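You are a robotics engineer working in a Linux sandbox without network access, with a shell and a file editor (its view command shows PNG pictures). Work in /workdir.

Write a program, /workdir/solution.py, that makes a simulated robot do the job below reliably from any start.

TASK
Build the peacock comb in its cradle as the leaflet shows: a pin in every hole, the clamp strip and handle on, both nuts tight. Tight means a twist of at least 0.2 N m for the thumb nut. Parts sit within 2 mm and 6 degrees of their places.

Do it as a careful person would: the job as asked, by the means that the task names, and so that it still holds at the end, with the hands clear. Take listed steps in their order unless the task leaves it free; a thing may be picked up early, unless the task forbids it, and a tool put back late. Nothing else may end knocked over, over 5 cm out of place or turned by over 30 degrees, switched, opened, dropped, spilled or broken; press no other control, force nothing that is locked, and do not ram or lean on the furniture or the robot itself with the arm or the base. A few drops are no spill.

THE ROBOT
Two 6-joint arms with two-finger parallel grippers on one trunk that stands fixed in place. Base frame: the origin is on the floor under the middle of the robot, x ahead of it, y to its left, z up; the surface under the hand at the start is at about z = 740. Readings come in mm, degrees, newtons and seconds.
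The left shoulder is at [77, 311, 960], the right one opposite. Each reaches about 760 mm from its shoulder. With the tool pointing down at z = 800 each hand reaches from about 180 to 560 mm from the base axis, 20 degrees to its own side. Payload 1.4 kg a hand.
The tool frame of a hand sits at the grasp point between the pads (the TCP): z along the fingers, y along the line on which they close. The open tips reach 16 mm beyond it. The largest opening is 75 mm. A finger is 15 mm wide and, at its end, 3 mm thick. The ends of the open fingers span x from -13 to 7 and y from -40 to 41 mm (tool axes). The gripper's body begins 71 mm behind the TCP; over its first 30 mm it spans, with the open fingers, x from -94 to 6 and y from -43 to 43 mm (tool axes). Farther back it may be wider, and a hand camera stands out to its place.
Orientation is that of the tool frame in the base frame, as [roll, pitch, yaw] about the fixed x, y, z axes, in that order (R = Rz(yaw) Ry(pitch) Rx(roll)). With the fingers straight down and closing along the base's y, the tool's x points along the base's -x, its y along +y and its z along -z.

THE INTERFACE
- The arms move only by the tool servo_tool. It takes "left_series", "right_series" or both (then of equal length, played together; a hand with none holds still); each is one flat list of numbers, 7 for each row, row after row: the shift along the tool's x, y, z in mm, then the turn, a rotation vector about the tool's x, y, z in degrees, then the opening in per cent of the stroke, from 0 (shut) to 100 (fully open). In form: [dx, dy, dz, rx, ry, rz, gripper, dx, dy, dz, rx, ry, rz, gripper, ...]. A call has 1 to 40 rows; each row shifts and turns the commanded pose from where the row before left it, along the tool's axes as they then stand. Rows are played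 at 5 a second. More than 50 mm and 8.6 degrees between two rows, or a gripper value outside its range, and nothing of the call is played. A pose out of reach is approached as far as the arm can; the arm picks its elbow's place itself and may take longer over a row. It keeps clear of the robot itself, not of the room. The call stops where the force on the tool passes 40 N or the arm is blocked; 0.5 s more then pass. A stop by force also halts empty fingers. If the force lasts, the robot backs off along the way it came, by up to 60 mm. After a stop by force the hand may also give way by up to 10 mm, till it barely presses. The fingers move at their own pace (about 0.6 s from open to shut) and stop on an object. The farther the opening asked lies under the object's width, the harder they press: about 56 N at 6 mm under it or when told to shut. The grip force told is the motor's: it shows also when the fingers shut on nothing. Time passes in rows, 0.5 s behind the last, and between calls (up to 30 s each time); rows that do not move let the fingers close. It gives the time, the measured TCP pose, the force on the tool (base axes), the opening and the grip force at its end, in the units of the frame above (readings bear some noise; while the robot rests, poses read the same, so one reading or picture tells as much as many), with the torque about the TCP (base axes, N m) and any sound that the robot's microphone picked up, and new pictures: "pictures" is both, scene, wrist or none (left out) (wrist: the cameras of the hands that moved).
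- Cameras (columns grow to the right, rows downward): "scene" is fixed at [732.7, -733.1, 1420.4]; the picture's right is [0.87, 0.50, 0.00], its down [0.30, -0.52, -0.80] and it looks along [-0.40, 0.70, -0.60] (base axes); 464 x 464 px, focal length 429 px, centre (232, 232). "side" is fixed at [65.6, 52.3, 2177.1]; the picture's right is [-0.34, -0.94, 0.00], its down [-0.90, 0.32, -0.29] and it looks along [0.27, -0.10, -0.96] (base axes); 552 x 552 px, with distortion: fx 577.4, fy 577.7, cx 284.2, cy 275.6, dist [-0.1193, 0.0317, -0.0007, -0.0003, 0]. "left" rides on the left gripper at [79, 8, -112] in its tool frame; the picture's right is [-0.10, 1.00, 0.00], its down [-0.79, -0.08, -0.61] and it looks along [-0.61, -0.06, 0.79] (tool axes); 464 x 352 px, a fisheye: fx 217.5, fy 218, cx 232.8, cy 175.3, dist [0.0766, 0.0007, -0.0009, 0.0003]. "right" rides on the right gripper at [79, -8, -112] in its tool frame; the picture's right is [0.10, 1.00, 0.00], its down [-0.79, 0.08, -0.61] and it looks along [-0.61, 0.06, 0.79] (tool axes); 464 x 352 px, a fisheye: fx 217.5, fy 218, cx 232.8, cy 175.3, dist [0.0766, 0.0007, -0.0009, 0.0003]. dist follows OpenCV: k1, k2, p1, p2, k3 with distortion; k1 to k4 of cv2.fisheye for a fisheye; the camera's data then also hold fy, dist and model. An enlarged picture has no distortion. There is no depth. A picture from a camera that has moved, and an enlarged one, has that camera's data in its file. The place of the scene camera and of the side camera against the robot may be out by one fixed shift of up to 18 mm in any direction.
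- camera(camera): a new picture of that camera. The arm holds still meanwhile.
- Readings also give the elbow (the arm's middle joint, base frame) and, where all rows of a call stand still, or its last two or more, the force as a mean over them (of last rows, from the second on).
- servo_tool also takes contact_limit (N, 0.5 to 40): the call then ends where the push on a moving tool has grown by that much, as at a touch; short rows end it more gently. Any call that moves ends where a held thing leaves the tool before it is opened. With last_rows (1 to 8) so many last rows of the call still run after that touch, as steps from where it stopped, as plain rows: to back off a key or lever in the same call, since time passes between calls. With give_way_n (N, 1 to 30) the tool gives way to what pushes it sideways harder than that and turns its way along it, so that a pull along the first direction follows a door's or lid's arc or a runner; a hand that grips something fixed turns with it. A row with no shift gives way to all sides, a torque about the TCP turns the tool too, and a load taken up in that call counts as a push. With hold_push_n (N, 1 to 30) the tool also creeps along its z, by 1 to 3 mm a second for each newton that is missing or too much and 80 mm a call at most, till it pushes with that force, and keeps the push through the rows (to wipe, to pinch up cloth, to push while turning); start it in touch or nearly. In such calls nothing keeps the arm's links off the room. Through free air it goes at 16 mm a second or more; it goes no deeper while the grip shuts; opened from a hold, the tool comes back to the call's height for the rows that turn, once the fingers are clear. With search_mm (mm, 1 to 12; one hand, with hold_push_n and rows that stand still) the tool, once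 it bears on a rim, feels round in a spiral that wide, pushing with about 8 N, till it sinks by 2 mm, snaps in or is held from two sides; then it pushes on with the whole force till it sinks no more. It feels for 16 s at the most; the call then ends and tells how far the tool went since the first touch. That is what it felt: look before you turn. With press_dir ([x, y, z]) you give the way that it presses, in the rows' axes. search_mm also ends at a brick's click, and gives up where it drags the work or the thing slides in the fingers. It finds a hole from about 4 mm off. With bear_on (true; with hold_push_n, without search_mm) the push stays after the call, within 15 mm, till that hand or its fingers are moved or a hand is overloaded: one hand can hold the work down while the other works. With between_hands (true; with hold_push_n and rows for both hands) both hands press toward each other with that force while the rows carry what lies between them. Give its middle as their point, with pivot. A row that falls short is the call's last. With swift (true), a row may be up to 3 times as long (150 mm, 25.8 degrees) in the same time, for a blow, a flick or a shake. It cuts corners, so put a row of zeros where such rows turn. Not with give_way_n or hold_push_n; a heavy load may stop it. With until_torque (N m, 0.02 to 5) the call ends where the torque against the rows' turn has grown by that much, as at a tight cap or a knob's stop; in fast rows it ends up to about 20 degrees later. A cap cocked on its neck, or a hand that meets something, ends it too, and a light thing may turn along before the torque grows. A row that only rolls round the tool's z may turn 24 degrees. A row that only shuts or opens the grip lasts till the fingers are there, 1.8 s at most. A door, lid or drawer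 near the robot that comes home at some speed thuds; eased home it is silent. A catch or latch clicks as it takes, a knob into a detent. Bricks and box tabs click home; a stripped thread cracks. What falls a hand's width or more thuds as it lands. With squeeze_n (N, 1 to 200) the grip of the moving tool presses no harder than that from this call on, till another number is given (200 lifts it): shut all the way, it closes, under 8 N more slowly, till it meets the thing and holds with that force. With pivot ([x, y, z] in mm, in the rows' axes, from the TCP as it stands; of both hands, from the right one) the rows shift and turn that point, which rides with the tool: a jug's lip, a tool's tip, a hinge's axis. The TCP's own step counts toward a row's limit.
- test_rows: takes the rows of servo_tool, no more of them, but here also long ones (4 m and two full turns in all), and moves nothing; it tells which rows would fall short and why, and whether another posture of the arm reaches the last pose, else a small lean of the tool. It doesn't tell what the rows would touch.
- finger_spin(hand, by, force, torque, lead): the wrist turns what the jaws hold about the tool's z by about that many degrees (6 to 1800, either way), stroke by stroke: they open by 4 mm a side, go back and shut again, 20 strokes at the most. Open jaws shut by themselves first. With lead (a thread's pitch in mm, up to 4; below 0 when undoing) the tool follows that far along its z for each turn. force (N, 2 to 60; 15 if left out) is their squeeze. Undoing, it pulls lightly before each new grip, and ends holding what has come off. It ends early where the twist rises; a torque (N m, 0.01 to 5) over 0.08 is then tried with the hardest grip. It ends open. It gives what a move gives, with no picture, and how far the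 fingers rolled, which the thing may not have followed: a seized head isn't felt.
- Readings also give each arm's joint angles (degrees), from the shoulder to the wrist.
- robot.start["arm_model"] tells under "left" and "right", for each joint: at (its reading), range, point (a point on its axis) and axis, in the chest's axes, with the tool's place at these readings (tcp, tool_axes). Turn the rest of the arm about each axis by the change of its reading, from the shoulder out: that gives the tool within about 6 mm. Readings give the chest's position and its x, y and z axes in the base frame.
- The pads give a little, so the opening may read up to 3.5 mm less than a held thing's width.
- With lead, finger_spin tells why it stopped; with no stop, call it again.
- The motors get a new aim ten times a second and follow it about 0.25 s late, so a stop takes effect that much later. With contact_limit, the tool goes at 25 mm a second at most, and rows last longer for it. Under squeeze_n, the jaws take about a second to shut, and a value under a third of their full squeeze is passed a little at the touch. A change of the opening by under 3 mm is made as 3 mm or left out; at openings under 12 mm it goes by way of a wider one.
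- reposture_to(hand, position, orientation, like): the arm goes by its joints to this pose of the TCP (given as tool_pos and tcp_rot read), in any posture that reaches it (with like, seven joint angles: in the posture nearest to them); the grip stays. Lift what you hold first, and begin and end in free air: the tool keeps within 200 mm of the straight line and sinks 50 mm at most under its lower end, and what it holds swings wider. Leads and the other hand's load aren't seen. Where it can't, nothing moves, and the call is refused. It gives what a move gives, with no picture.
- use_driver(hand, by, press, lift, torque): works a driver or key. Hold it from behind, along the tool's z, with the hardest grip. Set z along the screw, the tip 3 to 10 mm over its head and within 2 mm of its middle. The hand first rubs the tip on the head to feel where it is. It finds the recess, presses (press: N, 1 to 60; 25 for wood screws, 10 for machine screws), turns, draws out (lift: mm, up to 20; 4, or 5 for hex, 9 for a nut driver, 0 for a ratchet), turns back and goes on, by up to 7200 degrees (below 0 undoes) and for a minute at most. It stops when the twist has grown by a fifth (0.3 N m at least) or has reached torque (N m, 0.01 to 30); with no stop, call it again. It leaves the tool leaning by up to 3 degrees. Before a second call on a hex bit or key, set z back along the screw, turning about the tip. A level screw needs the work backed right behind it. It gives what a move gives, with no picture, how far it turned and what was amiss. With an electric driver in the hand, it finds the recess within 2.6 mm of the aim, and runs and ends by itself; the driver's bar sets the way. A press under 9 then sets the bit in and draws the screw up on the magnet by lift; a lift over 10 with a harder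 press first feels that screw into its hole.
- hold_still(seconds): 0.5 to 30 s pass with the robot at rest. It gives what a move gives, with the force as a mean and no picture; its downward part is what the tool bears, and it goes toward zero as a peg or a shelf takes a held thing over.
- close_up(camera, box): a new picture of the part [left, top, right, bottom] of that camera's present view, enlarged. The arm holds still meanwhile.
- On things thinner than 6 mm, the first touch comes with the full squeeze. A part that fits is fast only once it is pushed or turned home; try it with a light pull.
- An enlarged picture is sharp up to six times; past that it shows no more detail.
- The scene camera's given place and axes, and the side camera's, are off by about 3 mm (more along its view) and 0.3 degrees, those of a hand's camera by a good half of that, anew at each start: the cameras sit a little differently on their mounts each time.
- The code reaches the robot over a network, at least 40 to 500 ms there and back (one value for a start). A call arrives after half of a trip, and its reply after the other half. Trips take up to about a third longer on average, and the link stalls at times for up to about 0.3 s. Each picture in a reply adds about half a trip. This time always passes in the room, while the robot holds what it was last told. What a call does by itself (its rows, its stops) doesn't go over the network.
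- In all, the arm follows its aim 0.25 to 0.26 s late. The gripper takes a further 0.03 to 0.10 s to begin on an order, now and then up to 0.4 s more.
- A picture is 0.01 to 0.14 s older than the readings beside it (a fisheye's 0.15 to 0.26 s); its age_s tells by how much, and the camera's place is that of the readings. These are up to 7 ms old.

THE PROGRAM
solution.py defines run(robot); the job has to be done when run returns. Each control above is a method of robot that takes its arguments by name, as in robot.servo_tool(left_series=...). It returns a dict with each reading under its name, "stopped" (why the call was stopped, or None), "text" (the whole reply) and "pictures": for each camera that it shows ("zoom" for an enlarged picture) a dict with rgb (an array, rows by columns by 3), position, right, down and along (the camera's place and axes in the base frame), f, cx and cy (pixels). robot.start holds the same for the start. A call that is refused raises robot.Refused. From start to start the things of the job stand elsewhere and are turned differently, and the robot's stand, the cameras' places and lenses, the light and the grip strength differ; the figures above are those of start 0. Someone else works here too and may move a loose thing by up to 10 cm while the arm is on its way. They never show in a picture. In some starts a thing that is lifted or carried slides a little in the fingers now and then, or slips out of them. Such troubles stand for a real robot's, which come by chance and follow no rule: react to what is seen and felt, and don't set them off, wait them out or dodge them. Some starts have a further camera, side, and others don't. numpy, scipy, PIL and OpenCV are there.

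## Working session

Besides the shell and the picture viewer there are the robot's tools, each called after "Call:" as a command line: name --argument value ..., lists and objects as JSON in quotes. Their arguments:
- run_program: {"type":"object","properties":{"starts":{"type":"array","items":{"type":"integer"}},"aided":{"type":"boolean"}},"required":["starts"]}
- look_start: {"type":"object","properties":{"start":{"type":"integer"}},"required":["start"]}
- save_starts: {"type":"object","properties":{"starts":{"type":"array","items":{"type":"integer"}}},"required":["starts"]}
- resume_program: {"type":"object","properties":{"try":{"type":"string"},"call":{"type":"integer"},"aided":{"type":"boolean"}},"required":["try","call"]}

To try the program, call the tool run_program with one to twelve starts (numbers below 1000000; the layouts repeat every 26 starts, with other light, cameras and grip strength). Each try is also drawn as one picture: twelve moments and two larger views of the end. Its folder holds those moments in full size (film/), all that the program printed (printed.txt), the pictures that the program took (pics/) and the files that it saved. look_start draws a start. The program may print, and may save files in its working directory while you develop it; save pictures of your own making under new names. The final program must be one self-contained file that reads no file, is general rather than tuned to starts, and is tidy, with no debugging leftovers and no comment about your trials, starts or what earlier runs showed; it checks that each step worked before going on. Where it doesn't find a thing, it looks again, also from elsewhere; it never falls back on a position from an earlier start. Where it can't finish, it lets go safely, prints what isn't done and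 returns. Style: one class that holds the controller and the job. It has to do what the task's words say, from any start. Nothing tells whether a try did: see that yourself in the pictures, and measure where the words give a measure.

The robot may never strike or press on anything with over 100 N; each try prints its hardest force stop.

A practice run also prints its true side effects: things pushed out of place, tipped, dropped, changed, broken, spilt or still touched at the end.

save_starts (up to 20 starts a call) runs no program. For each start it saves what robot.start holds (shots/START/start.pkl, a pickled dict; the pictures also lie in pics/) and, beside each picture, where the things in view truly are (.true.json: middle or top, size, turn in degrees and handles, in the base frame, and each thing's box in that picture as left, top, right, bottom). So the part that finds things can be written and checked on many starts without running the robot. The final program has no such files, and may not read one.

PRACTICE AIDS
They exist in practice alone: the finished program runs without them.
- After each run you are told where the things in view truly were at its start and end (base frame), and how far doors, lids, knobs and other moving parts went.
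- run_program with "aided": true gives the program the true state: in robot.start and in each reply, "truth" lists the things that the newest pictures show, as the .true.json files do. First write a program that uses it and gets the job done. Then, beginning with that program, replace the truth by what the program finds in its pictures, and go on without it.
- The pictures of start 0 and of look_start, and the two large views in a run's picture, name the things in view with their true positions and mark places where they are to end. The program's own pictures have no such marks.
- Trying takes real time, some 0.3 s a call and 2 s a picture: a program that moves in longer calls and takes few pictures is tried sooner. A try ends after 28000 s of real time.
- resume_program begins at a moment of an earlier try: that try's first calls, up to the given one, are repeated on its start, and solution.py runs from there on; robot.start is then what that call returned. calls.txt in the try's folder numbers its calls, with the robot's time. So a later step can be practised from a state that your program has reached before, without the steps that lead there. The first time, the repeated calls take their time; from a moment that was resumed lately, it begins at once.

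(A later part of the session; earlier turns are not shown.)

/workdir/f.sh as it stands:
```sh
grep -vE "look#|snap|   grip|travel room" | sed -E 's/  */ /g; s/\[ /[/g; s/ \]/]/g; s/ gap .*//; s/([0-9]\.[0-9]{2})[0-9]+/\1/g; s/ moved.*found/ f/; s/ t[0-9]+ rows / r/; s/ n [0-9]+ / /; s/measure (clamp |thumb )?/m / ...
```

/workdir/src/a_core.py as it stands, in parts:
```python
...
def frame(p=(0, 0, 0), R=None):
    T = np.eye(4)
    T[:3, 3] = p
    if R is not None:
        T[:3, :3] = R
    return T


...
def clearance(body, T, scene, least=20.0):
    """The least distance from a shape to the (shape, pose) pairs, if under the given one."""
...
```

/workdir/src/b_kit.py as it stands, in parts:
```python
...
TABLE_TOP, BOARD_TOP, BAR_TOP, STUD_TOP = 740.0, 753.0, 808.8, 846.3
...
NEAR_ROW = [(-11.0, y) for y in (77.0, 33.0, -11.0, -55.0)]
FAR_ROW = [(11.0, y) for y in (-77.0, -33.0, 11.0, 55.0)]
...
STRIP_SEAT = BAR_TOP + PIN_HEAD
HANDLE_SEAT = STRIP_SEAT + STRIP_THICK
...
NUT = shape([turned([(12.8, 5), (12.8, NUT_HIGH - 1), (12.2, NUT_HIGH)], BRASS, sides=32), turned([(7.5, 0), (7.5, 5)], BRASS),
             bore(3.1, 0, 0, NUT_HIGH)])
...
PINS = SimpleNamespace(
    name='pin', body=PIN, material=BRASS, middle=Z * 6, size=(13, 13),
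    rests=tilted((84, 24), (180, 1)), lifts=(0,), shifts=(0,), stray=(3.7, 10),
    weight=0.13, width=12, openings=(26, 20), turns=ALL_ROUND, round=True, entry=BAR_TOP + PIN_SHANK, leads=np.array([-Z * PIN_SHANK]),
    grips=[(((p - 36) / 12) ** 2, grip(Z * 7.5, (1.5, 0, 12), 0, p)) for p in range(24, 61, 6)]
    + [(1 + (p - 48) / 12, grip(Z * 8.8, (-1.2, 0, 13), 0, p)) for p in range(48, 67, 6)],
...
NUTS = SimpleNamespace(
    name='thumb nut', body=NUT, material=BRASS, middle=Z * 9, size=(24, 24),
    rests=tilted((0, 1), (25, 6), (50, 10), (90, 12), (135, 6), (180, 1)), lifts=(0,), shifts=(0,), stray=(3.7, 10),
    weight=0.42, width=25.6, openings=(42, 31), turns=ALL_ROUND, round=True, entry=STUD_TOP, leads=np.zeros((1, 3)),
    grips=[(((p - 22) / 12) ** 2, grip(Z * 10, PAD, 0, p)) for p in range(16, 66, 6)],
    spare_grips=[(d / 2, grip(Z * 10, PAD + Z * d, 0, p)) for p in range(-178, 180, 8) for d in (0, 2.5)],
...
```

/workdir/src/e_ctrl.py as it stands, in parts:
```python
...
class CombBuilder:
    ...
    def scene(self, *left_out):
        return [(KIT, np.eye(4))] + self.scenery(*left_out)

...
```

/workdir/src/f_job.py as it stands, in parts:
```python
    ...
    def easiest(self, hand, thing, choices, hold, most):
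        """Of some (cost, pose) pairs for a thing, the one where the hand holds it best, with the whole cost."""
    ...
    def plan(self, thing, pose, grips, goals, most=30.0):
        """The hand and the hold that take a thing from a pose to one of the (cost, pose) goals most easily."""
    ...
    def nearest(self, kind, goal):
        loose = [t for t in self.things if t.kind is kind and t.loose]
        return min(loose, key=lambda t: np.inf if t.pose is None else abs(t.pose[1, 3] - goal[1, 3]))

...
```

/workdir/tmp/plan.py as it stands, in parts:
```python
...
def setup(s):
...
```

```bash
cd /workdir; awk '/STATE 305/{p=1} p' runs/048_start48/dev.txt | grep -vE "^#" | ./f.sh 170 | head -70; grep -h "MOVED thumb" runs/0[2-4]*/dev.txt | wc -l
```

```text
STATE 305 cpu 56 real 469
STATE 305 cpu 56 real 469
 sits 227.61 -84.73 3.24
PLAN thumb nut direct left 0.01 42 [0.27 0.17 -0.95] [0.37 0. -0.93] [0. 108. 838.]
 MOVED thumb nut [547.0, 419.0, 760.0] 34.0 0
 wide [-37.2 332.31 753.31] merit 0.00 for 0.00
 m nut [-37.2 332.31 753.31] [0.07 0.03 1.] f 0.00 1 merit 0.00
MISHAP the thumb nut is not where it was
 examine thumb nut [-31.45 -343. 753.22] -> [-31.64 -343.13 753.33] [0.04 -0.02 1.] merit 0.61 found 0.61 n 123
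 examine thumb nut [-38.64 332.31 753.26] -> [-38.28 331.7 752.89] [0.06 0.01 1.] merit 0.00 found 0.00 n 124
 examine thumb nut [0. 108. 838.] -> [-7.95 110.43 831.45] [0.18 -0.01 0.98] merit 0.15 found 0.15 n 139
 examine thumb nut [29. 287.76 753.] -> [34.87 288.71 753.44] [0.1 0.02 0.99] merit 0.52 found 0.52 n 54
 sits 184.04 -84.56 5.76
 examine thumb nut [-31.64 -343.13 753.33] -> [-31.57 -343.1 753.03] [0.02 -0.02 1.] merit 0.30 found 0.30 n 146
 examine thumb nut [17.39 291.17 753.] -> [10.83 284.97 764.89] [0.01 1. 0.02] merit 0.08 found 0.09 n 139
 examine thumb nut [-12.52 -28.02 753.] -> [-3.66 -34.37 773.12] [-0.87 -0. -0.49] merit 0.12 found 0.14 n 88
 examine thumb nut [-9.53 1.11 753.] -> [-1.39 -2.93 776.28] [-0.08 -0.04 -1.] merit 0.08 found 0.09 n 64
 examine thumb nut [-9.53 16.83 753.] -> [-2.12 11.94 770.32] [-0.88 0. -0.48] merit 0.12 found 0.14 n 106
 examine thumb nut [-9.53 -40.76 753.] -> [-3.34 -36.03 772.47] [-0.88 0. -0.48] merit 0.16 found 0.18 n 106
 examine thumb nut [-9.53 42.97 753.] -> [-5.36 45.71 756.93] [-0.4 -0. 0.92] merit 0.08 found 0.08 n 89
 examine thumb nut [-9.53 -67.67 753.] -> [1.42 -59.06 770.91] [-0.51 -0.85 -0.14] merit 0.14 found 0.16 n 36
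 examine thumb nut [-237.21 -347.05 740.] -> [-242.18 -340.28 747.44] [0.62 -0.48 0.62] merit 0.16 found 0.16 n 71
 examine thumb nut [-234.21 83.98 740.] -> [-227.7 82.3 754.17] [-0.98 -0.01 -0.18] merit 0.21 found 0.23 n 185
 examine thumb nut [-234.22 -86.98 740.] -> [-227.4 -87.95 752.85] [-0.98 0. -0.18] merit 0.23 found 0.25 n 178
 examine thumb nut [-153.87 416.18 740.] -> [-154.89 403.34 737.22] [-0.06 0.53 0.84] merit 0.30 found 0.93 n 5
 examine thumb nut [-210.3 272.29 740.] -> [-211.61 261.35 741.58] [0.14 0.58 0.8] merit 0.09 found 0.12 n 88
 examine thumb nut [-210.31 -362. 740.] -> [-202.33 -360.52 745.74] [-0.63 0.49 0.61] merit 0.08 found 0.09 n 77
 examine thumb nut [-204.32 24.2 740.] -> [-199.39 18.61 756.03] [-0. 1. -0.04] merit 0.06 found 0.08 n 246
 examine thumb nut [29.02 291.61 753.] -> [35.91 289.1 753.19] [0. -0.03 1.] merit 0.47 found 0.47 n 55
 sits 184.62 -84.81 1.57
 examine thumb nut [-31.57 -343.1 753.03] -> [-31.6 -342.95 753.48] [0.02 -0.02 1.] merit 0.63 found 0.63 n 140
 examine thumb nut [-234.22 -86.99 740.] -> [-242.09 -87.9 749.92] [0.98 -0.01 0.19] merit 0.13 found 0.14 n 207
 examine thumb nut [-237.21 -347.05 740.] -> [-251.73 -343.07 748.79] [0.98 0.01 0.22] merit 0.24 found 0.26 n 61
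 examine thumb nut [-153.87 416.16 740.] -> [-154.13 403.02 737.16] [-0.1 0.54 0.84] merit 0.29 found 0.94 n 2
 examine thumb nut [-234.21 83.98 740.] -> [-227.63 83.45 753.45] [-0.98 0. -0.18] merit 0.24 found 0.26 n 182
 examine thumb nut [34.75 283.61 753.] -> [26.93 283.1 755.73] [0.3 -0.02 0.95] merit 0.27 found 0.27 n 37
 examine thumb nut [-210.3 272.3 740.] -> [-217.46 267.21 748.26] [0.6 0.54 0.59] merit 0.10 found 0.10 n 86
 examine thumb nut [-213.3 -361.99 740.] -> [-211.53 -365.95 747.8] [-0.23 0.75 0.62] merit 0.08 found 0.08 n 77
 sits 177.15 -82.26 17.77
 examine thumb nut [-31.6 -342.95 753.48] -> [-31.36 -343.1 752.95] [0.04 0.02 1.] merit 0.40 found 0.40 n 128
 examine thumb nut [32.01 291.61 753.] -> [35.49 289.22 752.92] [0.07 -0.06 1.] merit 0.59 found 0.59 n 47
 sits 184.66 -85.08 5.17
 examine thumb nut [-31.36 -343.1 752.95] -> [-31.55 -343.2 753.19] [0.04 -0.02 1.] merit 0.61 found 0.61 n 121
 examine thumb nut [29.01 287.75 753.] -> [36.01 288.87 753.29] [0.03 0.02 1.] merit 0.56 found 0.56 n 53
 sits 184.41 -84.70 2.12
 examine thumb nut [-31.55 -343.2 753.19] -> [-31.24 -343.11 753.05] [0. -0.02 1.] merit 0.29 found 0.29 n 145
 examine thumb nut [17.38 291.17 753.] -> [22.74 289.34 772.27] [-0.75 0.07 -0.65] merit 0.08 found 0.10 n 139
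 examine thumb nut [-12.52 4.1 753.] -> [-22.22 7.93 765.34] [0.88 0. 0.48] merit 0.07 found 0.10 n 105
 examine thumb nut [-9.53 -40.76 753.] -> [-3.13 -36.93 772.03] [-0.88 0. -0.48] merit 0.15 found 0.17 n 96
 examine thumb nut [-9.53 64.68 753.] -> [-2.74 59.6 771.48] [-0.88 0.01 -0.48] merit 0.14 found 0.16 n 75
 examine thumb nut [-9.53 42.97 753.] -> [-20.28 45.97 762.07] [0.87 -0.01 0.49] merit 0.07 found 0.07 n 98
 examine thumb nut [-9.53 16.83 753.] -> [-2.36 10.26 770.81] [-0.88 0.01 -0.48] merit 0.12 found 0.13 n 107
 examine thumb nut [-132.13 432.6 740.] -> [-136.9 417.3 740.97] [0.12 0.6 0.79] merit 0.18 found 0.26 n 24
 examine thumb nut [-237.21 -347.06 740.] -> [-252.09 -342.99 749.9] [0.98 -0.01 0.2] merit 0.27 found 0.29 n 64
 examine thumb nut [-234.22 -86.99 740.] -> [-242.77 -87.34 750.91] [0.99 0. 0.11] merit 0.10 found 0.11 n 246
 examine thumb nut [-234.21 83.98 740.] -> [-227.71 83.1 753.8] [-0.98 -0. -0.18] merit 0.25 found 0.28 n 176
 examine thumb nut [-153.88 416.16 740.] -> [-154.61 403.2 737.19] [-0.07 0.53 0.84] merit 0.29 found 0.92 n 4
 examine thumb nut [34.76 283.62 753.] -> [37.26 291.7 771.25] [0.01 -0.09 -1.] merit 0.27 found 0.35 n 37
 examine thumb nut [-210.3 272.3 740.] -> [-212.04 260.73 743.75] [0.19 0.68 0.71] merit 0.10 found 0.11 n 85
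 examine thumb nut [-120.36 416.16 740.] -> [-122.99 420.18 764.26] [0.01 -0.62 -0.79] merit 0.17 found 0.19 n 62
 sits 516.66 -88.10 78.19
PLAN thumb nut DETOUR right 0.59 42 [-0.41 0. -0.91] [0.36 0.62 -0.69] [-105.63 -1.08 755.05]
 wide [-254.74 -342.32 750.96] merit 0.25 for 0.14
 m nut [-254.74 -342.32 750.96] [0.99 -0. 0.11] f 0.25 1 merit 0.25
 wide [-253.48 -339.78 751.2] merit 0.22 for 0.13
 m nut [-253.48 -339.78 751.2] [1. 0. 0.08] f 0.22 1 merit 0.22
MISHAP the fingers missed the thumb nut
 examine thumb nut [-31.24 -343.11 753.05] -> [-30.99 -342.97 753.19] [-0.01 -0.02 1.] merit 0.33 found 0.33 n 144
 examine thumb nut [-253.48 -339.78 751.2] -> [-253.48 -339.78 751.2] [1. 0. 0.08] merit 0.00 found 0.00 n 0
 examine thumb nut [0. 108. 838.] -> [-1.94 112.39 830.25] [-0.07 -0.04 1.] merit 0.11 found 0.11 n 117
269
```

```bash
cd /workdir; cat > tmp/moves.py <<'EOF'
import glob,pickle,numpy as np,re,os
n=0;seen=set()
for d in sorted(glob.glob('/workdir/runs/0[2-4]*_start*')):
    if not os.path.exists(d+'/dev.txt'): continue
    L=open(d+'/dev.txt').read().split('\n')
    if sum('PLAN' in l for l in L)<11: continue
    n+=1;s=int(d.split('start')[1]);plan=None;y0=None
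    for i,l in enumerate(L):
        if l.startswith('PLAN'): plan=l;pi=i;took=False
        if l.strip().startswith('grip'): took=True
        if 'MISHAP' in l and 'not where' in l:
            mv=[x for x in L[pi:i+12] if 'MOVED' in x]
            fr=[x for x in L[pi:i] if x.strip().startswith(('m ','wide'))]
            print(os.path.basename(d),'lay',s%26,plan.split('direct')[0].split('DETOUR')[0][5:],'held' if took else '',re.sub(r'\s+',' ',fr[-1])[:34] if fr else '','->',re.sub(r'\s+',' ',mv[0])[6:] if mv else None)
print(n,'runs')
EOF
python3 tmp/moves.py
```

```text
027_start4 lay 4 thumb nut    wide [ -39.23 -108.44 756.29] fou ->  thumb nut [434.0, -54.0, 760.0] 26.0 0
029_start26 lay 0 thumb nut    wide [-84.56 -46.09 753.43] merit ->  thumb nut [464.0, 15.0, 760.0] 125.0 0
029_start31 lay 5 thumb nut    wide [-42.63 188.18 753.42] merit ->  thumb nut [502.0, 193.0, 760.0] -111.0 0
032_start9 lay 9 pin    wide [-233.85 -340.79 746.92] mer -> None
032_start9 lay 9 pin    wide [-234.04 -342.06 746.88] mer -> None
032_start9 lay 9 pin    wide [-235.16 -341.8 745.74] meri -> None
032_start9 lay 9 pin    wide [-232.89 -343.92 746.11] mer -> None
032_start9 lay 9 pin    wide [-234.09 -344.06 746.3 ] mer -> None
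032_start9 lay 9 pin    wide [-236.05 -355.06 745.96] mer -> None
032_start9 lay 9 pin    wide [-236.01 -352.69 752.32] mer -> None
033_start27 lay 1 pin    wide [-53.52 -6.67 758.7 ] merit  -> None
033_start27 lay 1 pin    wide [-53.19 -6.41 759.07] merit  -> None
033_start27 lay 1 pin    wide [-53.25 -6.83 759.15] merit  -> None
033_start27 lay 1 pin    wide [-234.78 -341.24 746.25] mer -> None
033_start27 lay 1 pin    wide [-234.4 -345.87 746.28] meri -> None
033_start27 lay 1 pin    wide [-234.84 -344.05 745.2 ] mer -> None
033_start27 lay 1 pin    wide [-235. -344.78 744.87] merit -> None
033_start3 lay 3 pin    wide [ -87.74 -474.34 746.51] mer -> None
033_start3 lay 3 pin    wide [-49.66 -15.91 760.2 ] merit -> None
033_start3 lay 3 pin    wide [-50.01 -16.03 759.74] merit -> None
033_start3 lay 3 pin    wide [-50.67 -15.37 759.81] merit -> None
033_start3 lay 3 pin    wide [-49.66 -16.42 759.78] merit -> None
033_start3 lay 3 pin    wide [-50.94 -15.69 759.33] merit -> None
033_start3 lay 3 pin    wide [-50.71 -15.69 759.27] merit -> None
034_start34 lay 8 clamp strip    wide [ -97.82 -281.18 753.52] mer -> None
034_start34 lay 8 clamp strip    wide [-120.96 -313.94 753.49] mer -> None
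034_start34 lay 8 clamp strip    wide [-114.85 -319.33 753.53] mer -> None
034_start59 lay 7 thumb nut    wide [-150.69 -235.65 753.12] mer ->  thumb nut [403.0, -262.0, 760.0] 55.0 0
037_start34 lay 8 thumb nut    wide [-225.04 -37.2 753.98] merit -> None
037_start60 lay 8 thumb nut    wide [-108.49 -90.83 752.91] meri ->  thumb nut [387.0, -117.0, 760.0] -70.0 0
038_start84 lay 6 thumb nut    wide [-175.52 27.99 753.79] merit ->  thumb nut [408.0, 1.0, 760.0] 3.0 0
043_start132 lay 2 thumb nut    wide [-152.79 -147.32 752.93] mer ->  thumb nut [402.0, -192.0, 760.0] -101.0 0
044_start81 lay 3 thumb nut    wide [-178.33 -153.32 753.4 ] mer ->  thumb nut [381.0, -169.0, 760.0] -176.0 0
048_start22 lay 22 thumb nut    wide [-39.16 332.41 753.09] merit ->  thumb nut [502.0, 376.0, 760.0] 35.0 0
048_start24 lay 24 thumb nut    wide [ -8.29 -159.43 753. ] merit ->  thumb nut [576.0, -120.0, 760.0] -25.0 0
048_start24 lay 24 thumb nut    wide [ 65.85 -149.77 752.65] meri -> None
048_start47 lay 21 thumb nut    wide [ -52.81 -233.36 753.34] mer ->  thumb nut [479.0, -253.0, 760.0] -24.0 0
048_start48 lay 22 thumb nut    wide [-37.2 332.31 753.31] merit  ->  thumb nut [547.0, 419.0, 760.0] 34.0 0
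104 runs
```

```bash
cd /workdir; cat > tmp/cover.py <<'EOF'
exec(open('tmp/plan.py').read().split("if __name__")[0])
s,sg=int(sys.argv[1]),int(sys.argv[2])
b,y0=setup(s)
for hole in NEAR_ROW+FAR_ROW:
    g=frame((*hole,BAR_TOP));t=b.nearest(PINS,g);t.pose=g;t.loose=False
b.things[0].pose=frame(Z*STRIP_SEAT);b.things[1].pose=frame(Z*HANDLE_SEAT);b.things[3].pose=None;t=b.things[2]
holds=sorted([g for g in NUTS.spare_grips if g[1][2,2]<-0.6 and g[0]==0 and g[1][0,2]>-0.1],key=lambda g:-g[1][0,2])
print('y0',y0,len(holds));ys=list(range(0,420*sg,30*sg));print('    ',''.join('%5d'%y for y in ys))
for x in (-40,-30,-20,-10,0,10,20,30,40,50,60,70):
    row=''
    for y in ys:
        t.pose=P=frame((x,y,753))
        if clearance(NUT,frame(Z*1.5)@P,b.scene(t))<0.5: row+='    #';continue
        starts=[(0,P@frame(R=R)) for R in NUTS.turns];best=99
        for t.opening in NUTS.openings:
          for c,hold in holds:
            for h in b.hands:
                cost,S=b.easiest(h,t,starts,hold,min(best,30))
                if S is not None: best=cost
            if best<4: break
          if best<99: break
        row+='%4d%s'%(best,' ' if t.opening>40 else 'n') if best<99 else '    -'
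    print('%4d'%x,row,flush=True)
EOF
(timeout 560 python3 tmp/cover.py 24 1 > tmp/c1.txt 2>&1 &); timeout 560 python3 tmp/cover.py 24 -1 > tmp/c2.txt 2>&1; cat tmp/c1.txt tmp/c2.txt
```

```text
y0 30.0 7
         0   30   60   90  120  150  180  210  240  270  300  330  360  390
 -40    0    0    0     #    #   0    0    0    0    0    0    0    0    0 
 -30    0     -   0     #    #   0    0    0    0    0    0    0    0    0 
 -20     #    #    -    #    #   0    0    0    0    0    0    0    0    0 
 -10     #    #    -    #    #    -   0    0    0    0    0    0    0    0 
   0     -    #    #    #    #    -    #   0    0    0    0     -    #   0 
  10     #    -    #    #    #   2     #    -    -    -    -    #    #   0 
  20     #    -    #    #    #   2     #   1    2    2    1     #    #   0 
  30     -    -    -    #    #   5     #    -    -    -    -    #    #   0 
  40     -    -    -    #    #    -    #    -    -    -    -    -    #   0 
  50     -    -    -   6    3    3    1    2    2    2    2    2    1    0 
  60     -    -    -   1    0    1    0    0    0    0    0    0    0    0 
  70    9    7    6n   2    1    0    0    0    0    0    0    0    2    0 
y0 30.0 7
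         0  -30  -60  -90 -120 -150 -180 -210 -240 -270 -300 -330 -360 -390
 -40    0    0    0     #    #   0    0    0    0    0    0    0    0    0 
 -30    0     -   0     #    #   0    0    0    0    0    0    0    0    0 
 -20     #    -    #    #    #   0    0    0    0    0    0    0    0    0 
 -10     #    -    #    #    #    -   0    0    0    0    0    0    0    0 
   0     -    #    #    #    #    -    #   0    0    0    0     -    #   0 
  10     #    #    -    #    #   3     #    -    -    -    -    #    #   0 
  20     #    #    -    #    #   3     #   1    1    2    2     #    #   0 
  30     -    -    -    #    #    -    #    -    -    -    -    #    #   0 
  40     -    -    -    #    #    -    #    -    -    -    -    -    #   0 
  50     -    -    -    -    -   7    1    3    2    2    2    2    1    0 
  60     -    -    -   6    3    1    0    0    0    0    0    0    0    0 
  70    9     -   9n   8    1    0    0    0    0    0    0    0    1    0 
```

```bash
cd /workdir; cat > tmp/drift2.py <<'EOF'
import glob,re,numpy as np,os
R=[]
for d in sorted(glob.glob('/workdir/runs/04[2348]_*')):
    cur=[]
    for l in open(d+'/dev.txt'):
        m=re.match(r'#(\d+) (\w) t\d+ rows (\d+) at \[(.*?)\] err \[(.*?)\].* F \[(.*?)\] \[(.*?)\] gap (\S+) (\S+)',l)
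        if m and float(m[9])>20 and 22<float(m[8])<27:
            if m[3]=='0': cur=[]
            else: cur.append((np.hypot(*np.array(m[5].split(),float)[:2]),float(m[7].split(',')[2]),int(m[3])))
        if l.startswith('STROKE') and cur:
            c=np.array(cur);R.append((os.path.basename(d),l.split()[1],c))
free=[c[:,0].max() for _,_,c in R if c[:,1].max()<0.2];tight=[(c[:,0].max(),n,h,c) for n,h,c in R if c[:,1].max()>=0.3]
print(len(free),np.percentile(free,[50,90,99,100]));print(len(tight),np.percentile([t[0] for t in tight],[50,90,97,99,100]))
for m,n,h,c in sorted(tight,key=lambda t:-t[0])[:16]: print(n,h,'drift',c[:,0].round(1),'raw',(c[:,1]*100).round().astype(int))
print('steps at raw>0.3:',np.bincount([int((c[:,1]>0.3).sum()) for _,_,_,c in tight]))
EOF
python3 tmp/drift2.py
```

```text
1388 [1.2        2.043274   2.70424879 3.38378486]
204 [1.54587789 3.82557068 5.01809784 5.88426782 6.57647322]
043_start144 l drift [1.  2.1 3.2 4.7 5.4 6.6] raw [33 46 31 19 39 55]
044_start168 l drift [1.  2.5 4.  5.2 6.5] raw [37 22 21 44 48]
044_start144 l drift [1.1 2.2 4.4 5.5 5.9] raw [46 42 22 27 48]
044_start168 l drift [0.9 2.  3.5 4.7 5.8] raw [48 31 14 39 54]
043_start132 r drift [1.2 2.5 3.8 4.1 5.4] raw [37 22 21 43 42]
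044_start144 l drift [1.3 1.7 3.7 5.3 5.3] raw [46 43 23 27 51]
044_start160 l drift [1.1 2.8 4.  5. ] raw [44 24 28 49]
044_start161 l drift [0.7 2.6 4.4 4.8] raw [49 32 22 51]
048_start50 r drift [1.5 0.8 2.  3.8 3.6 4.8] raw [47 39 22 21 36 38]
044_start157 l drift [0.9 2.6 4.  4.7] raw [36 26 25 51]
048_start22 l drift [0.9 1.6 3.1 3.9 4.6] raw [46 25  5 37 47]
044_start156 l drift [1.3 3.1 4.  4.6] raw [30 14 30 52]
043_start137 l drift [0.8 1.9 3.8 4.5] raw [46 25 33 52]
044_start157 l drift [0.8 2.7 3.9 4.4] raw [38 21 27 49]
044_start130 l drift [0.9 3.  3.8 4.3] raw [27 17 45 54]
048_start24 l drift [0.8 2.8 3.1 4.2] raw [33 14 33 43]
steps at raw>0.3: [ 0 27 93 55 22  6  1]
```

```bash
cd /workdir; wc -l src/*.py; cat src/e_ctrl.py
```

```text
  155 src/a_core.py
  162 src/b_kit.py
  291 src/c_vision.py
  125 src/d_arm.py
  280 src/e_ctrl.py
  561 src/f_job.py
 1574 total
# ---------------------------------------------------------------- the controller and the job

class Unfinished(Exception):
    """A step that could not be done."""


class CombBuilder:

    def __init__(self, robot):
        self.robot = robot
        self.reply = robot.start
        racked = [(PINS, frame((RACK_X, y * side, RACK_TOP))) for side in (1, -1) for y in RACK_Y]
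        self.things = [SimpleNamespace(kind=kind, pose=pose, last=None, guess=None, merit=0.0, misses=[], loose=True, idle=[],
                                       opening=kind.openings[0])
                       for kind, pose in [(STRIPS, None), (HANDLES, None), (NUTS, None), (NUTS, None), *racked]]
        chest = np.array(robot.start['chest position'], float)
        self.hands = []
        for name, side in SIDES.items():
            chain = make_chain(robot.start['arm_model'][name], chest)
            read = read_pose(robot.start, name)
            eye = inv(read) @ make_view(robot.start['pictures'][name]).pose
            self.hands.append(SimpleNamespace(
                name=name, side=side, chain=chain, q=chain.zero, slack=np.zeros(6), aim=read, astray=False,
                gap=STROKE, opening=100.0, to_kit=inv(frame(IN_FRONT)), load=None, grip=None, nut=None, troubles=[],
                view=None, eye=eye, eye_as_read=eye, error=ERROR_START.copy(), error_cov=np.diag(ERROR_SPREAD ** 2),
                drag=DRAG_START.copy(), drag_cov=np.tile(np.diag(DRAG_SPREAD ** 2), (6, 1, 1))))
        self.take_readings(robot.start)

    # ------------------------------------------------------------ readings

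    def take_readings(self, reply):
        self.reply = reply
        for hand in self.hands:
            hand.gap = reply[hand.name + '_finger_gap']
            self.note_pose(hand, read_pose(reply, hand.name), np.array(reply[hand.name + '_joint angles'], float)[JOINTS])

    def note_pose(self, hand, read, q):
        """Refines the joint angles by the tool's pose as read."""
        T, J, _ = forward(hand.chain, q)
        weight = 1 / np.array([0.08, 0.08, 0.08, 0.04, 0.04, 0.04])
        miss = between(T, read, T[:3, 3]) * weight
        self.follow(hand, q + np.linalg.lstsq(np.r_[J * weight[:, None], np.eye(6) / 0.05], np.r_[miss, np.zeros(6)], rcond=None)[0])
        self.carry(hand)

    def carry(self, hand):
        if hand.load:
            hand.load.pose = self.pose(hand) @ hand.grip

    def follow(self, hand, q):
        """Notes a change of the joints: it takes up their play, and what was learnt in passing fades."""
        hand.slack = np.clip(hand.slack + (q - hand.q) / (PLAY / 2), -1, 1)
        travel = np.abs(q - hand.q)
        keep = np.r_[np.ones(36), np.full(6, np.exp(-np.linalg.norm(travel) / 30))]
        hand.error = hand.error * keep
        hand.error_cov = hand.error_cov * np.outer(keep, keep) + np.diag((1 - keep ** 2) * ERROR_SPREAD ** 2)
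        keep = np.r_[1, 1, 1, np.full(2, np.exp(-np.linalg.norm(travel) / 15))]
        hand.drag = hand.drag * keep
        hand.drag_cov = hand.drag_cov * np.outer(keep, keep) + np.diag((1 - keep ** 2) * DRAG_SPREAD ** 2)
        hand.q = q

    def pose(self, hand):
        return true_pose(hand, hand.q, hand.slack)[0]

    def doubt(self, hand):
        """The covariance of the tool's pose."""
        slopes = true_pose(hand, hand.q, hand.slack)[2]
        return slopes @ hand.error_cov @ slopes.T

    # ------------------------------------------------------------ moving

    def posture(self, hand, goal, q=None, margin=2.0):
        """Readings at which the tool truly stands at the goal, and by how much they miss it."""
        q = hand.q if q is None else q
        for _ in range(3):
            T = true_pose(hand, q, hand.slack)[0]
            q, miss = inverse(hand.chain, forward(hand.chain, q)[0] @ inv(T) @ goal, q, margin)
            if miss > 40:
                break
        return q, miss

    def solve(self, hand, goal, margin=2.0):
        """The posture for a pose anywhere, or None if it is out of reach."""
        facing = self.heading(hand, goal[:3, 3]) * hand.chain.axes[0, 2]
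        q, miss = self.posture(hand, goal, np.r_[facing, MID_POSTURE[1:]], margin)
        return q if miss < 0.5 and trunk_room(hand.chain, q) > 3 * margin else None

    def line(self, hand, goal, step=15.0, start=None):
        """Postures along the straight way to the goal, as far as the arm reaches."""
        q = hand.q if start is None else start
        T = true_pose(hand, q, hand.slack)[0]
        way = between(T, goal, T[:3, 3])
        count = int(max(np.linalg.norm(way[:3]) / step, np.linalg.norm(way[3:]) / 5)) + 1
        path = []
        for share in np.arange(1, count + 1) / count:
            q, miss = self.posture(hand, nudge(way * share, T[:3, 3]) @ T, q)
            if miss > 1.5:
                break
            path.append(q)
        return path

    def play(self, hand, path=(), gap=None, picture=False, free=True, **limits):
        """Takes the joints along a path, leading each by its friction and play; tells whether all of it ran."""
        if hand.astray and len(path):
            self.reset_aim(hand)
        if gap is not None:
            hand.opening = float(np.clip(100 * gap / STROKE, 0, 100))
        path = np.array([hand.q, *path])
        steps = np.diff(path, axis=0)
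        senses = np.sign(steps) * (np.abs(steps).sum(0) > 0.7 * LEAST_STEP)
        stages = [(path[0], 0.8 * senses[0])] if len(steps) else []
        aims = []
        for q, sense in stages + list(zip(path[1:], senses)):
            lead = (drag_terms(hand.chain, q, sense) * hand.drag).sum(1) - droop(hand, q)
            lead += hand.error[12:18] * (hand.slack - np.sign(sense)) * (sense != 0)
            command = np.clip(q + lead, *hand.chain.limits.T)
            aims.append(forward(hand.chain, command)[0])
        start = hand.q
        for q in path[1:-1]:
            self.follow(hand, q)
        ran = self.send(hand, aims, picture, limits)
        if ran and free and len(steps):
            self.learn_drag(hand, command, senses[-1] * (np.abs(path[-1] - start) > 0.7 * LEAST_STEP))
        return ran

    def send(self, hand, aims, picture, limits):
        """Plays a series of commanded poses; tells whether all of it ran."""
        rows = []
        for aim in aims:
            step = inv(hand.aim) @ aim
            for left in range(int(max(np.linalg.norm(step[:3, 3]) / 45, np.linalg.norm(turn_of(step[:3, :3])) / 8)) + 1, 0, -1):
                # The robot takes rows in tenths of a mm and hundredths of a degree.
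                step = inv(hand.aim) @ aim
                shift, turn = np.round(step[:3, 3] / left, 1), np.round(turn_of(step[:3, :3]) / left, 2)
                rows.append([*shift, *turn, hand.opening])
                hand.aim = hand.aim @ frame(shift, spin(turn))
        rows += [[0, 0, 0, 0, 0, 0, hand.opening]] * (4 if picture else 2)
        hand.view = None
        while rows:
            series, rows = rows[:40], rows[40:]
            reply = self.robot.servo_tool(**{hand.name + '_series': [float(v) for row in series for v in row]},
                                          pictures='wrist' if picture and not rows else 'none', **limits)
            short = bool(reply['stopped']) or 'out of reach' in reply['text']
            if short:
                break
        self.take_readings(reply)
        hand.astray = hand.astray or short
        if hand.name in reply.get('pictures', {}):
            hand.view = self.place_view(hand, reply['pictures'][hand.name])
        self.check_loads()
        return not short

    def check_loads(self):
        for hand in self.hands:
            if hand.load and hand.gap < 1:
                thing, hand.load = hand.load, None
                thing.pose = None
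                raise Unfinished(f'the {thing.kind.name} slipped out of the fingers')

    def reset_aim(self, hand):
        """Sets the commanded pose anew, which a stop leaves unknown."""
        hand.aim = read_pose(self.reply, hand.name)
        angles = Rotation.from_matrix(hand.aim[:3, :3]).as_euler('xyz', degrees=True)
        with suppress(self.robot.Refused):
            self.take_readings(self.robot.reposture_to(hand=hand.name, position=hand.aim[:3, 3].tolist(), orientation=angles.tolist(),
                                                       like=list(self.reply[hand.name + '_joint angles'])))
            hand.astray = bool(self.reply['stopped'])
        hand.drag_cov[:, 0, 0] += DRAG_SPREAD[0] ** 2

    def learn_drag(self, hand, command, sense):
        """Learns from a free move how the joints lag."""
        terms, lag = drag_terms(hand.chain, hand.q, sense), command + droop(hand, hand.q) - hand.q
        for j in np.flatnonzero(sense):
            gain = hand.drag_cov[j] @ terms[j]
            variance = terms[j] @ gain + SCATTER[j] ** 2
            surprise = np.clip(lag[j] - terms[j] @ hand.drag[j], -0.6, 0.6)
            hand.drag[j] += gain * surprise / variance
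            hand.drag_cov[j] -= np.outer(gain, gain) / variance

    def trim(self, hand, goal, weigh, tries=8):
        """Brings the tool to the goal with the fewest joints, till the weighed miss is under 1; gives that miss."""
        choices = (np.arange(1, 64)[:, None] >> np.arange(6)) & 1
        misses, drag = [], hand.drag.copy()
        for _ in range(tries):
            T, J, _ = true_pose(hand, hand.q, hand.slack)
            miss, slopes = weigh @ between(T, goal, T[:3, 3]), weigh @ J
            misses.append(np.linalg.norm(miss))
            if misses[-1] < 1:
                break
            if len(misses) > 3 and min(misses[-3:]) > max(2, 0.8 * misses[-4]):
                # Something is in the way, so the lag just learnt was no friction.
                hand.drag = drag
                break
            best = (np.inf, None)
            for chosen in choices:
                A = slopes * chosen
                step = np.linalg.solve(A.T @ A + 0.02 * np.eye(6), A.T @ miss)
                step = np.sign(step) * np.maximum(np.abs(step), LEAST_STEP) * chosen
                cost = np.sum((miss - slopes @ step) ** 2) + np.sum((A * SCATTER) ** 2)
                best = min(best, (cost, tuple(step)))
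            if best[0] > 0.8 * miss @ miss:
                break
            step = np.array(best[1])
            count = int(np.abs(step).max() / 1.0) + 1
            self.play(hand, [hand.q + step * (k + 1) / count for k in range(count)])
        T = self.pose(hand)
        return np.linalg.norm(weigh @ between(T, goal, T[:3, 3]))

    # ------------------------------------------------------------ looking

    def other(self, hand):
        return self.hands[hand is self.hands[0]]

    def scenery(self, *left_out):
        """Shapes and poses of all parts whose place is known, and of the table."""
        return [(DESK, np.eye(4))] + [(t.kind.body, t.pose) for t in self.things if t.pose is not None and not any(t is o for o in left_out)]

    def scene(self, *left_out):
        return [(KIT, np.eye(4))] + self.scenery(*left_out)

    def outer_shape(self, hand):
        return hand_shape(round(hand.gap)), self.pose(hand)

    def place_view(self, hand, picture, enlarged=False):
        """Places a hand's picture by the kit's edges in it; this also corrects the hand's pose."""
        view = make_view(picture)
        self.note_pose(hand, view.pose @ inv(hand.eye_as_read), hand.q)
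        T, _, slopes = true_pose(hand, hand.q, hand.slack)
        view.pose, view.hidden = T @ hand.eye, [self.outer_shape(h) for h in (hand, self.other(hand))]
        view.faith = 12 if enlarged else 150
        cov = self.doubt(hand) + spread(0.25, 0.06)
        pivot, others = T[:3, 3], self.scenery()
        seen = fit([view], KIT, np.eye(4), cov, pivot, others, *((5, (20, 6)) if enlarged else ()))
        if not enlarged and (seen.found < 0.35 or np.trace(cov[:3, :3]) > 30):
            for guess in search([view], KIT, np.eye(4), cov + spread(3, 1), pivot, others, keep=2):
                other = fit([view], KIT, np.eye(4), cov, pivot, others, guess=guess)
                seen = other if other.support > seen.support else seen
        view.sure = seen.found > 0.3 and seen.count > (30 if enlarged else 50)
        if view.sure:
            gain = hand.error_cov @ slopes.T @ np.linalg.inv(cov)
            hand.error = hand.error + gain @ between(T, inv(seen.pose) @ T, pivot)
            hand.error_cov = hand.error_cov - gain @ (cov - seen.cov) @ gain.T
            view.pose = inv(seen.pose) @ view.pose
            view.hidden[0] = (view.hidden[0][0], inv(seen.pose) @ T)
            self.carry(hand)
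        log('   look#%d' % self.robot.n, hand.name[0], 'zoom' if enlarged else 'wide', between(T, inv(seen.pose) @ T, pivot), 'found %.2f n %d' % (seen.found, seen.count), '' if view.sure else 'UNSURE')
        return view

    def look(self, hand):
        if hand.view is None:
            hand.view = self.place_view(hand, self.robot.camera(camera=hand.name)['pictures'][hand.name])
        return hand.view

    def zoom(self, hand, points, margin=8):
        """An enlarged picture round these points, or None if they are out of sight."""
        view = self.look(hand)
        pixels = project(view, np.asarray(points, float))
        pixels = pixels[inside(view, pixels)]
        if not len(pixels):
            return None
        half = np.clip(np.ptp(pixels, axis=0).max() / 2 + margin, 39, 170)
        middle = np.clip((pixels.min(0) + pixels.max(0)) / 2, half, view.size - half)
        box = [int(round(v)) for v in (*(middle - half), *(middle + half))]
        return self.place_view(hand, self.robot.close_up(camera=hand.name, box=box)['pictures']['zoom'], True)

    def find_kit(self, camera):
        """Finds the kit roughly, by a fixed camera; tells whether it shows there."""
        T, middle = frame(IN_FRONT), 780 * Z
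        view = make_view(self.robot.camera(camera=camera)['pictures'][camera])
        guesses = search([view], KIT, T, spread((60, 90, 4), (0.2, 0.2, 10)), at(T, middle), [(DESK, T)], count=12000, blurs=(8, 5, 3))
        seen = max((fit([view], KIT, T, spread(8, (0.3, 0.3, 1)), at(T, middle), [(DESK, T)]) for T in guesses), key=lambda seen: seen.support)
        log('kit', at(seen.pose, middle), turn_of(seen.pose[:3, :3]), seen.found)
        for hand in self.hands:
            hand.to_kit = inv(frame(at(seen.pose, middle) * (1, 1, 0), spin(turn_of(seen.pose[:3, :3]) * Z)))
        return seen.found > 0.35

    def heading(self, hand, point):
        """The direction from the shoulder to a point."""
        x, y, _ = np.asarray(point) - at(hand.to_kit, hand.chain.points[0])
        return np.arctan2(y, x) / DEG
```

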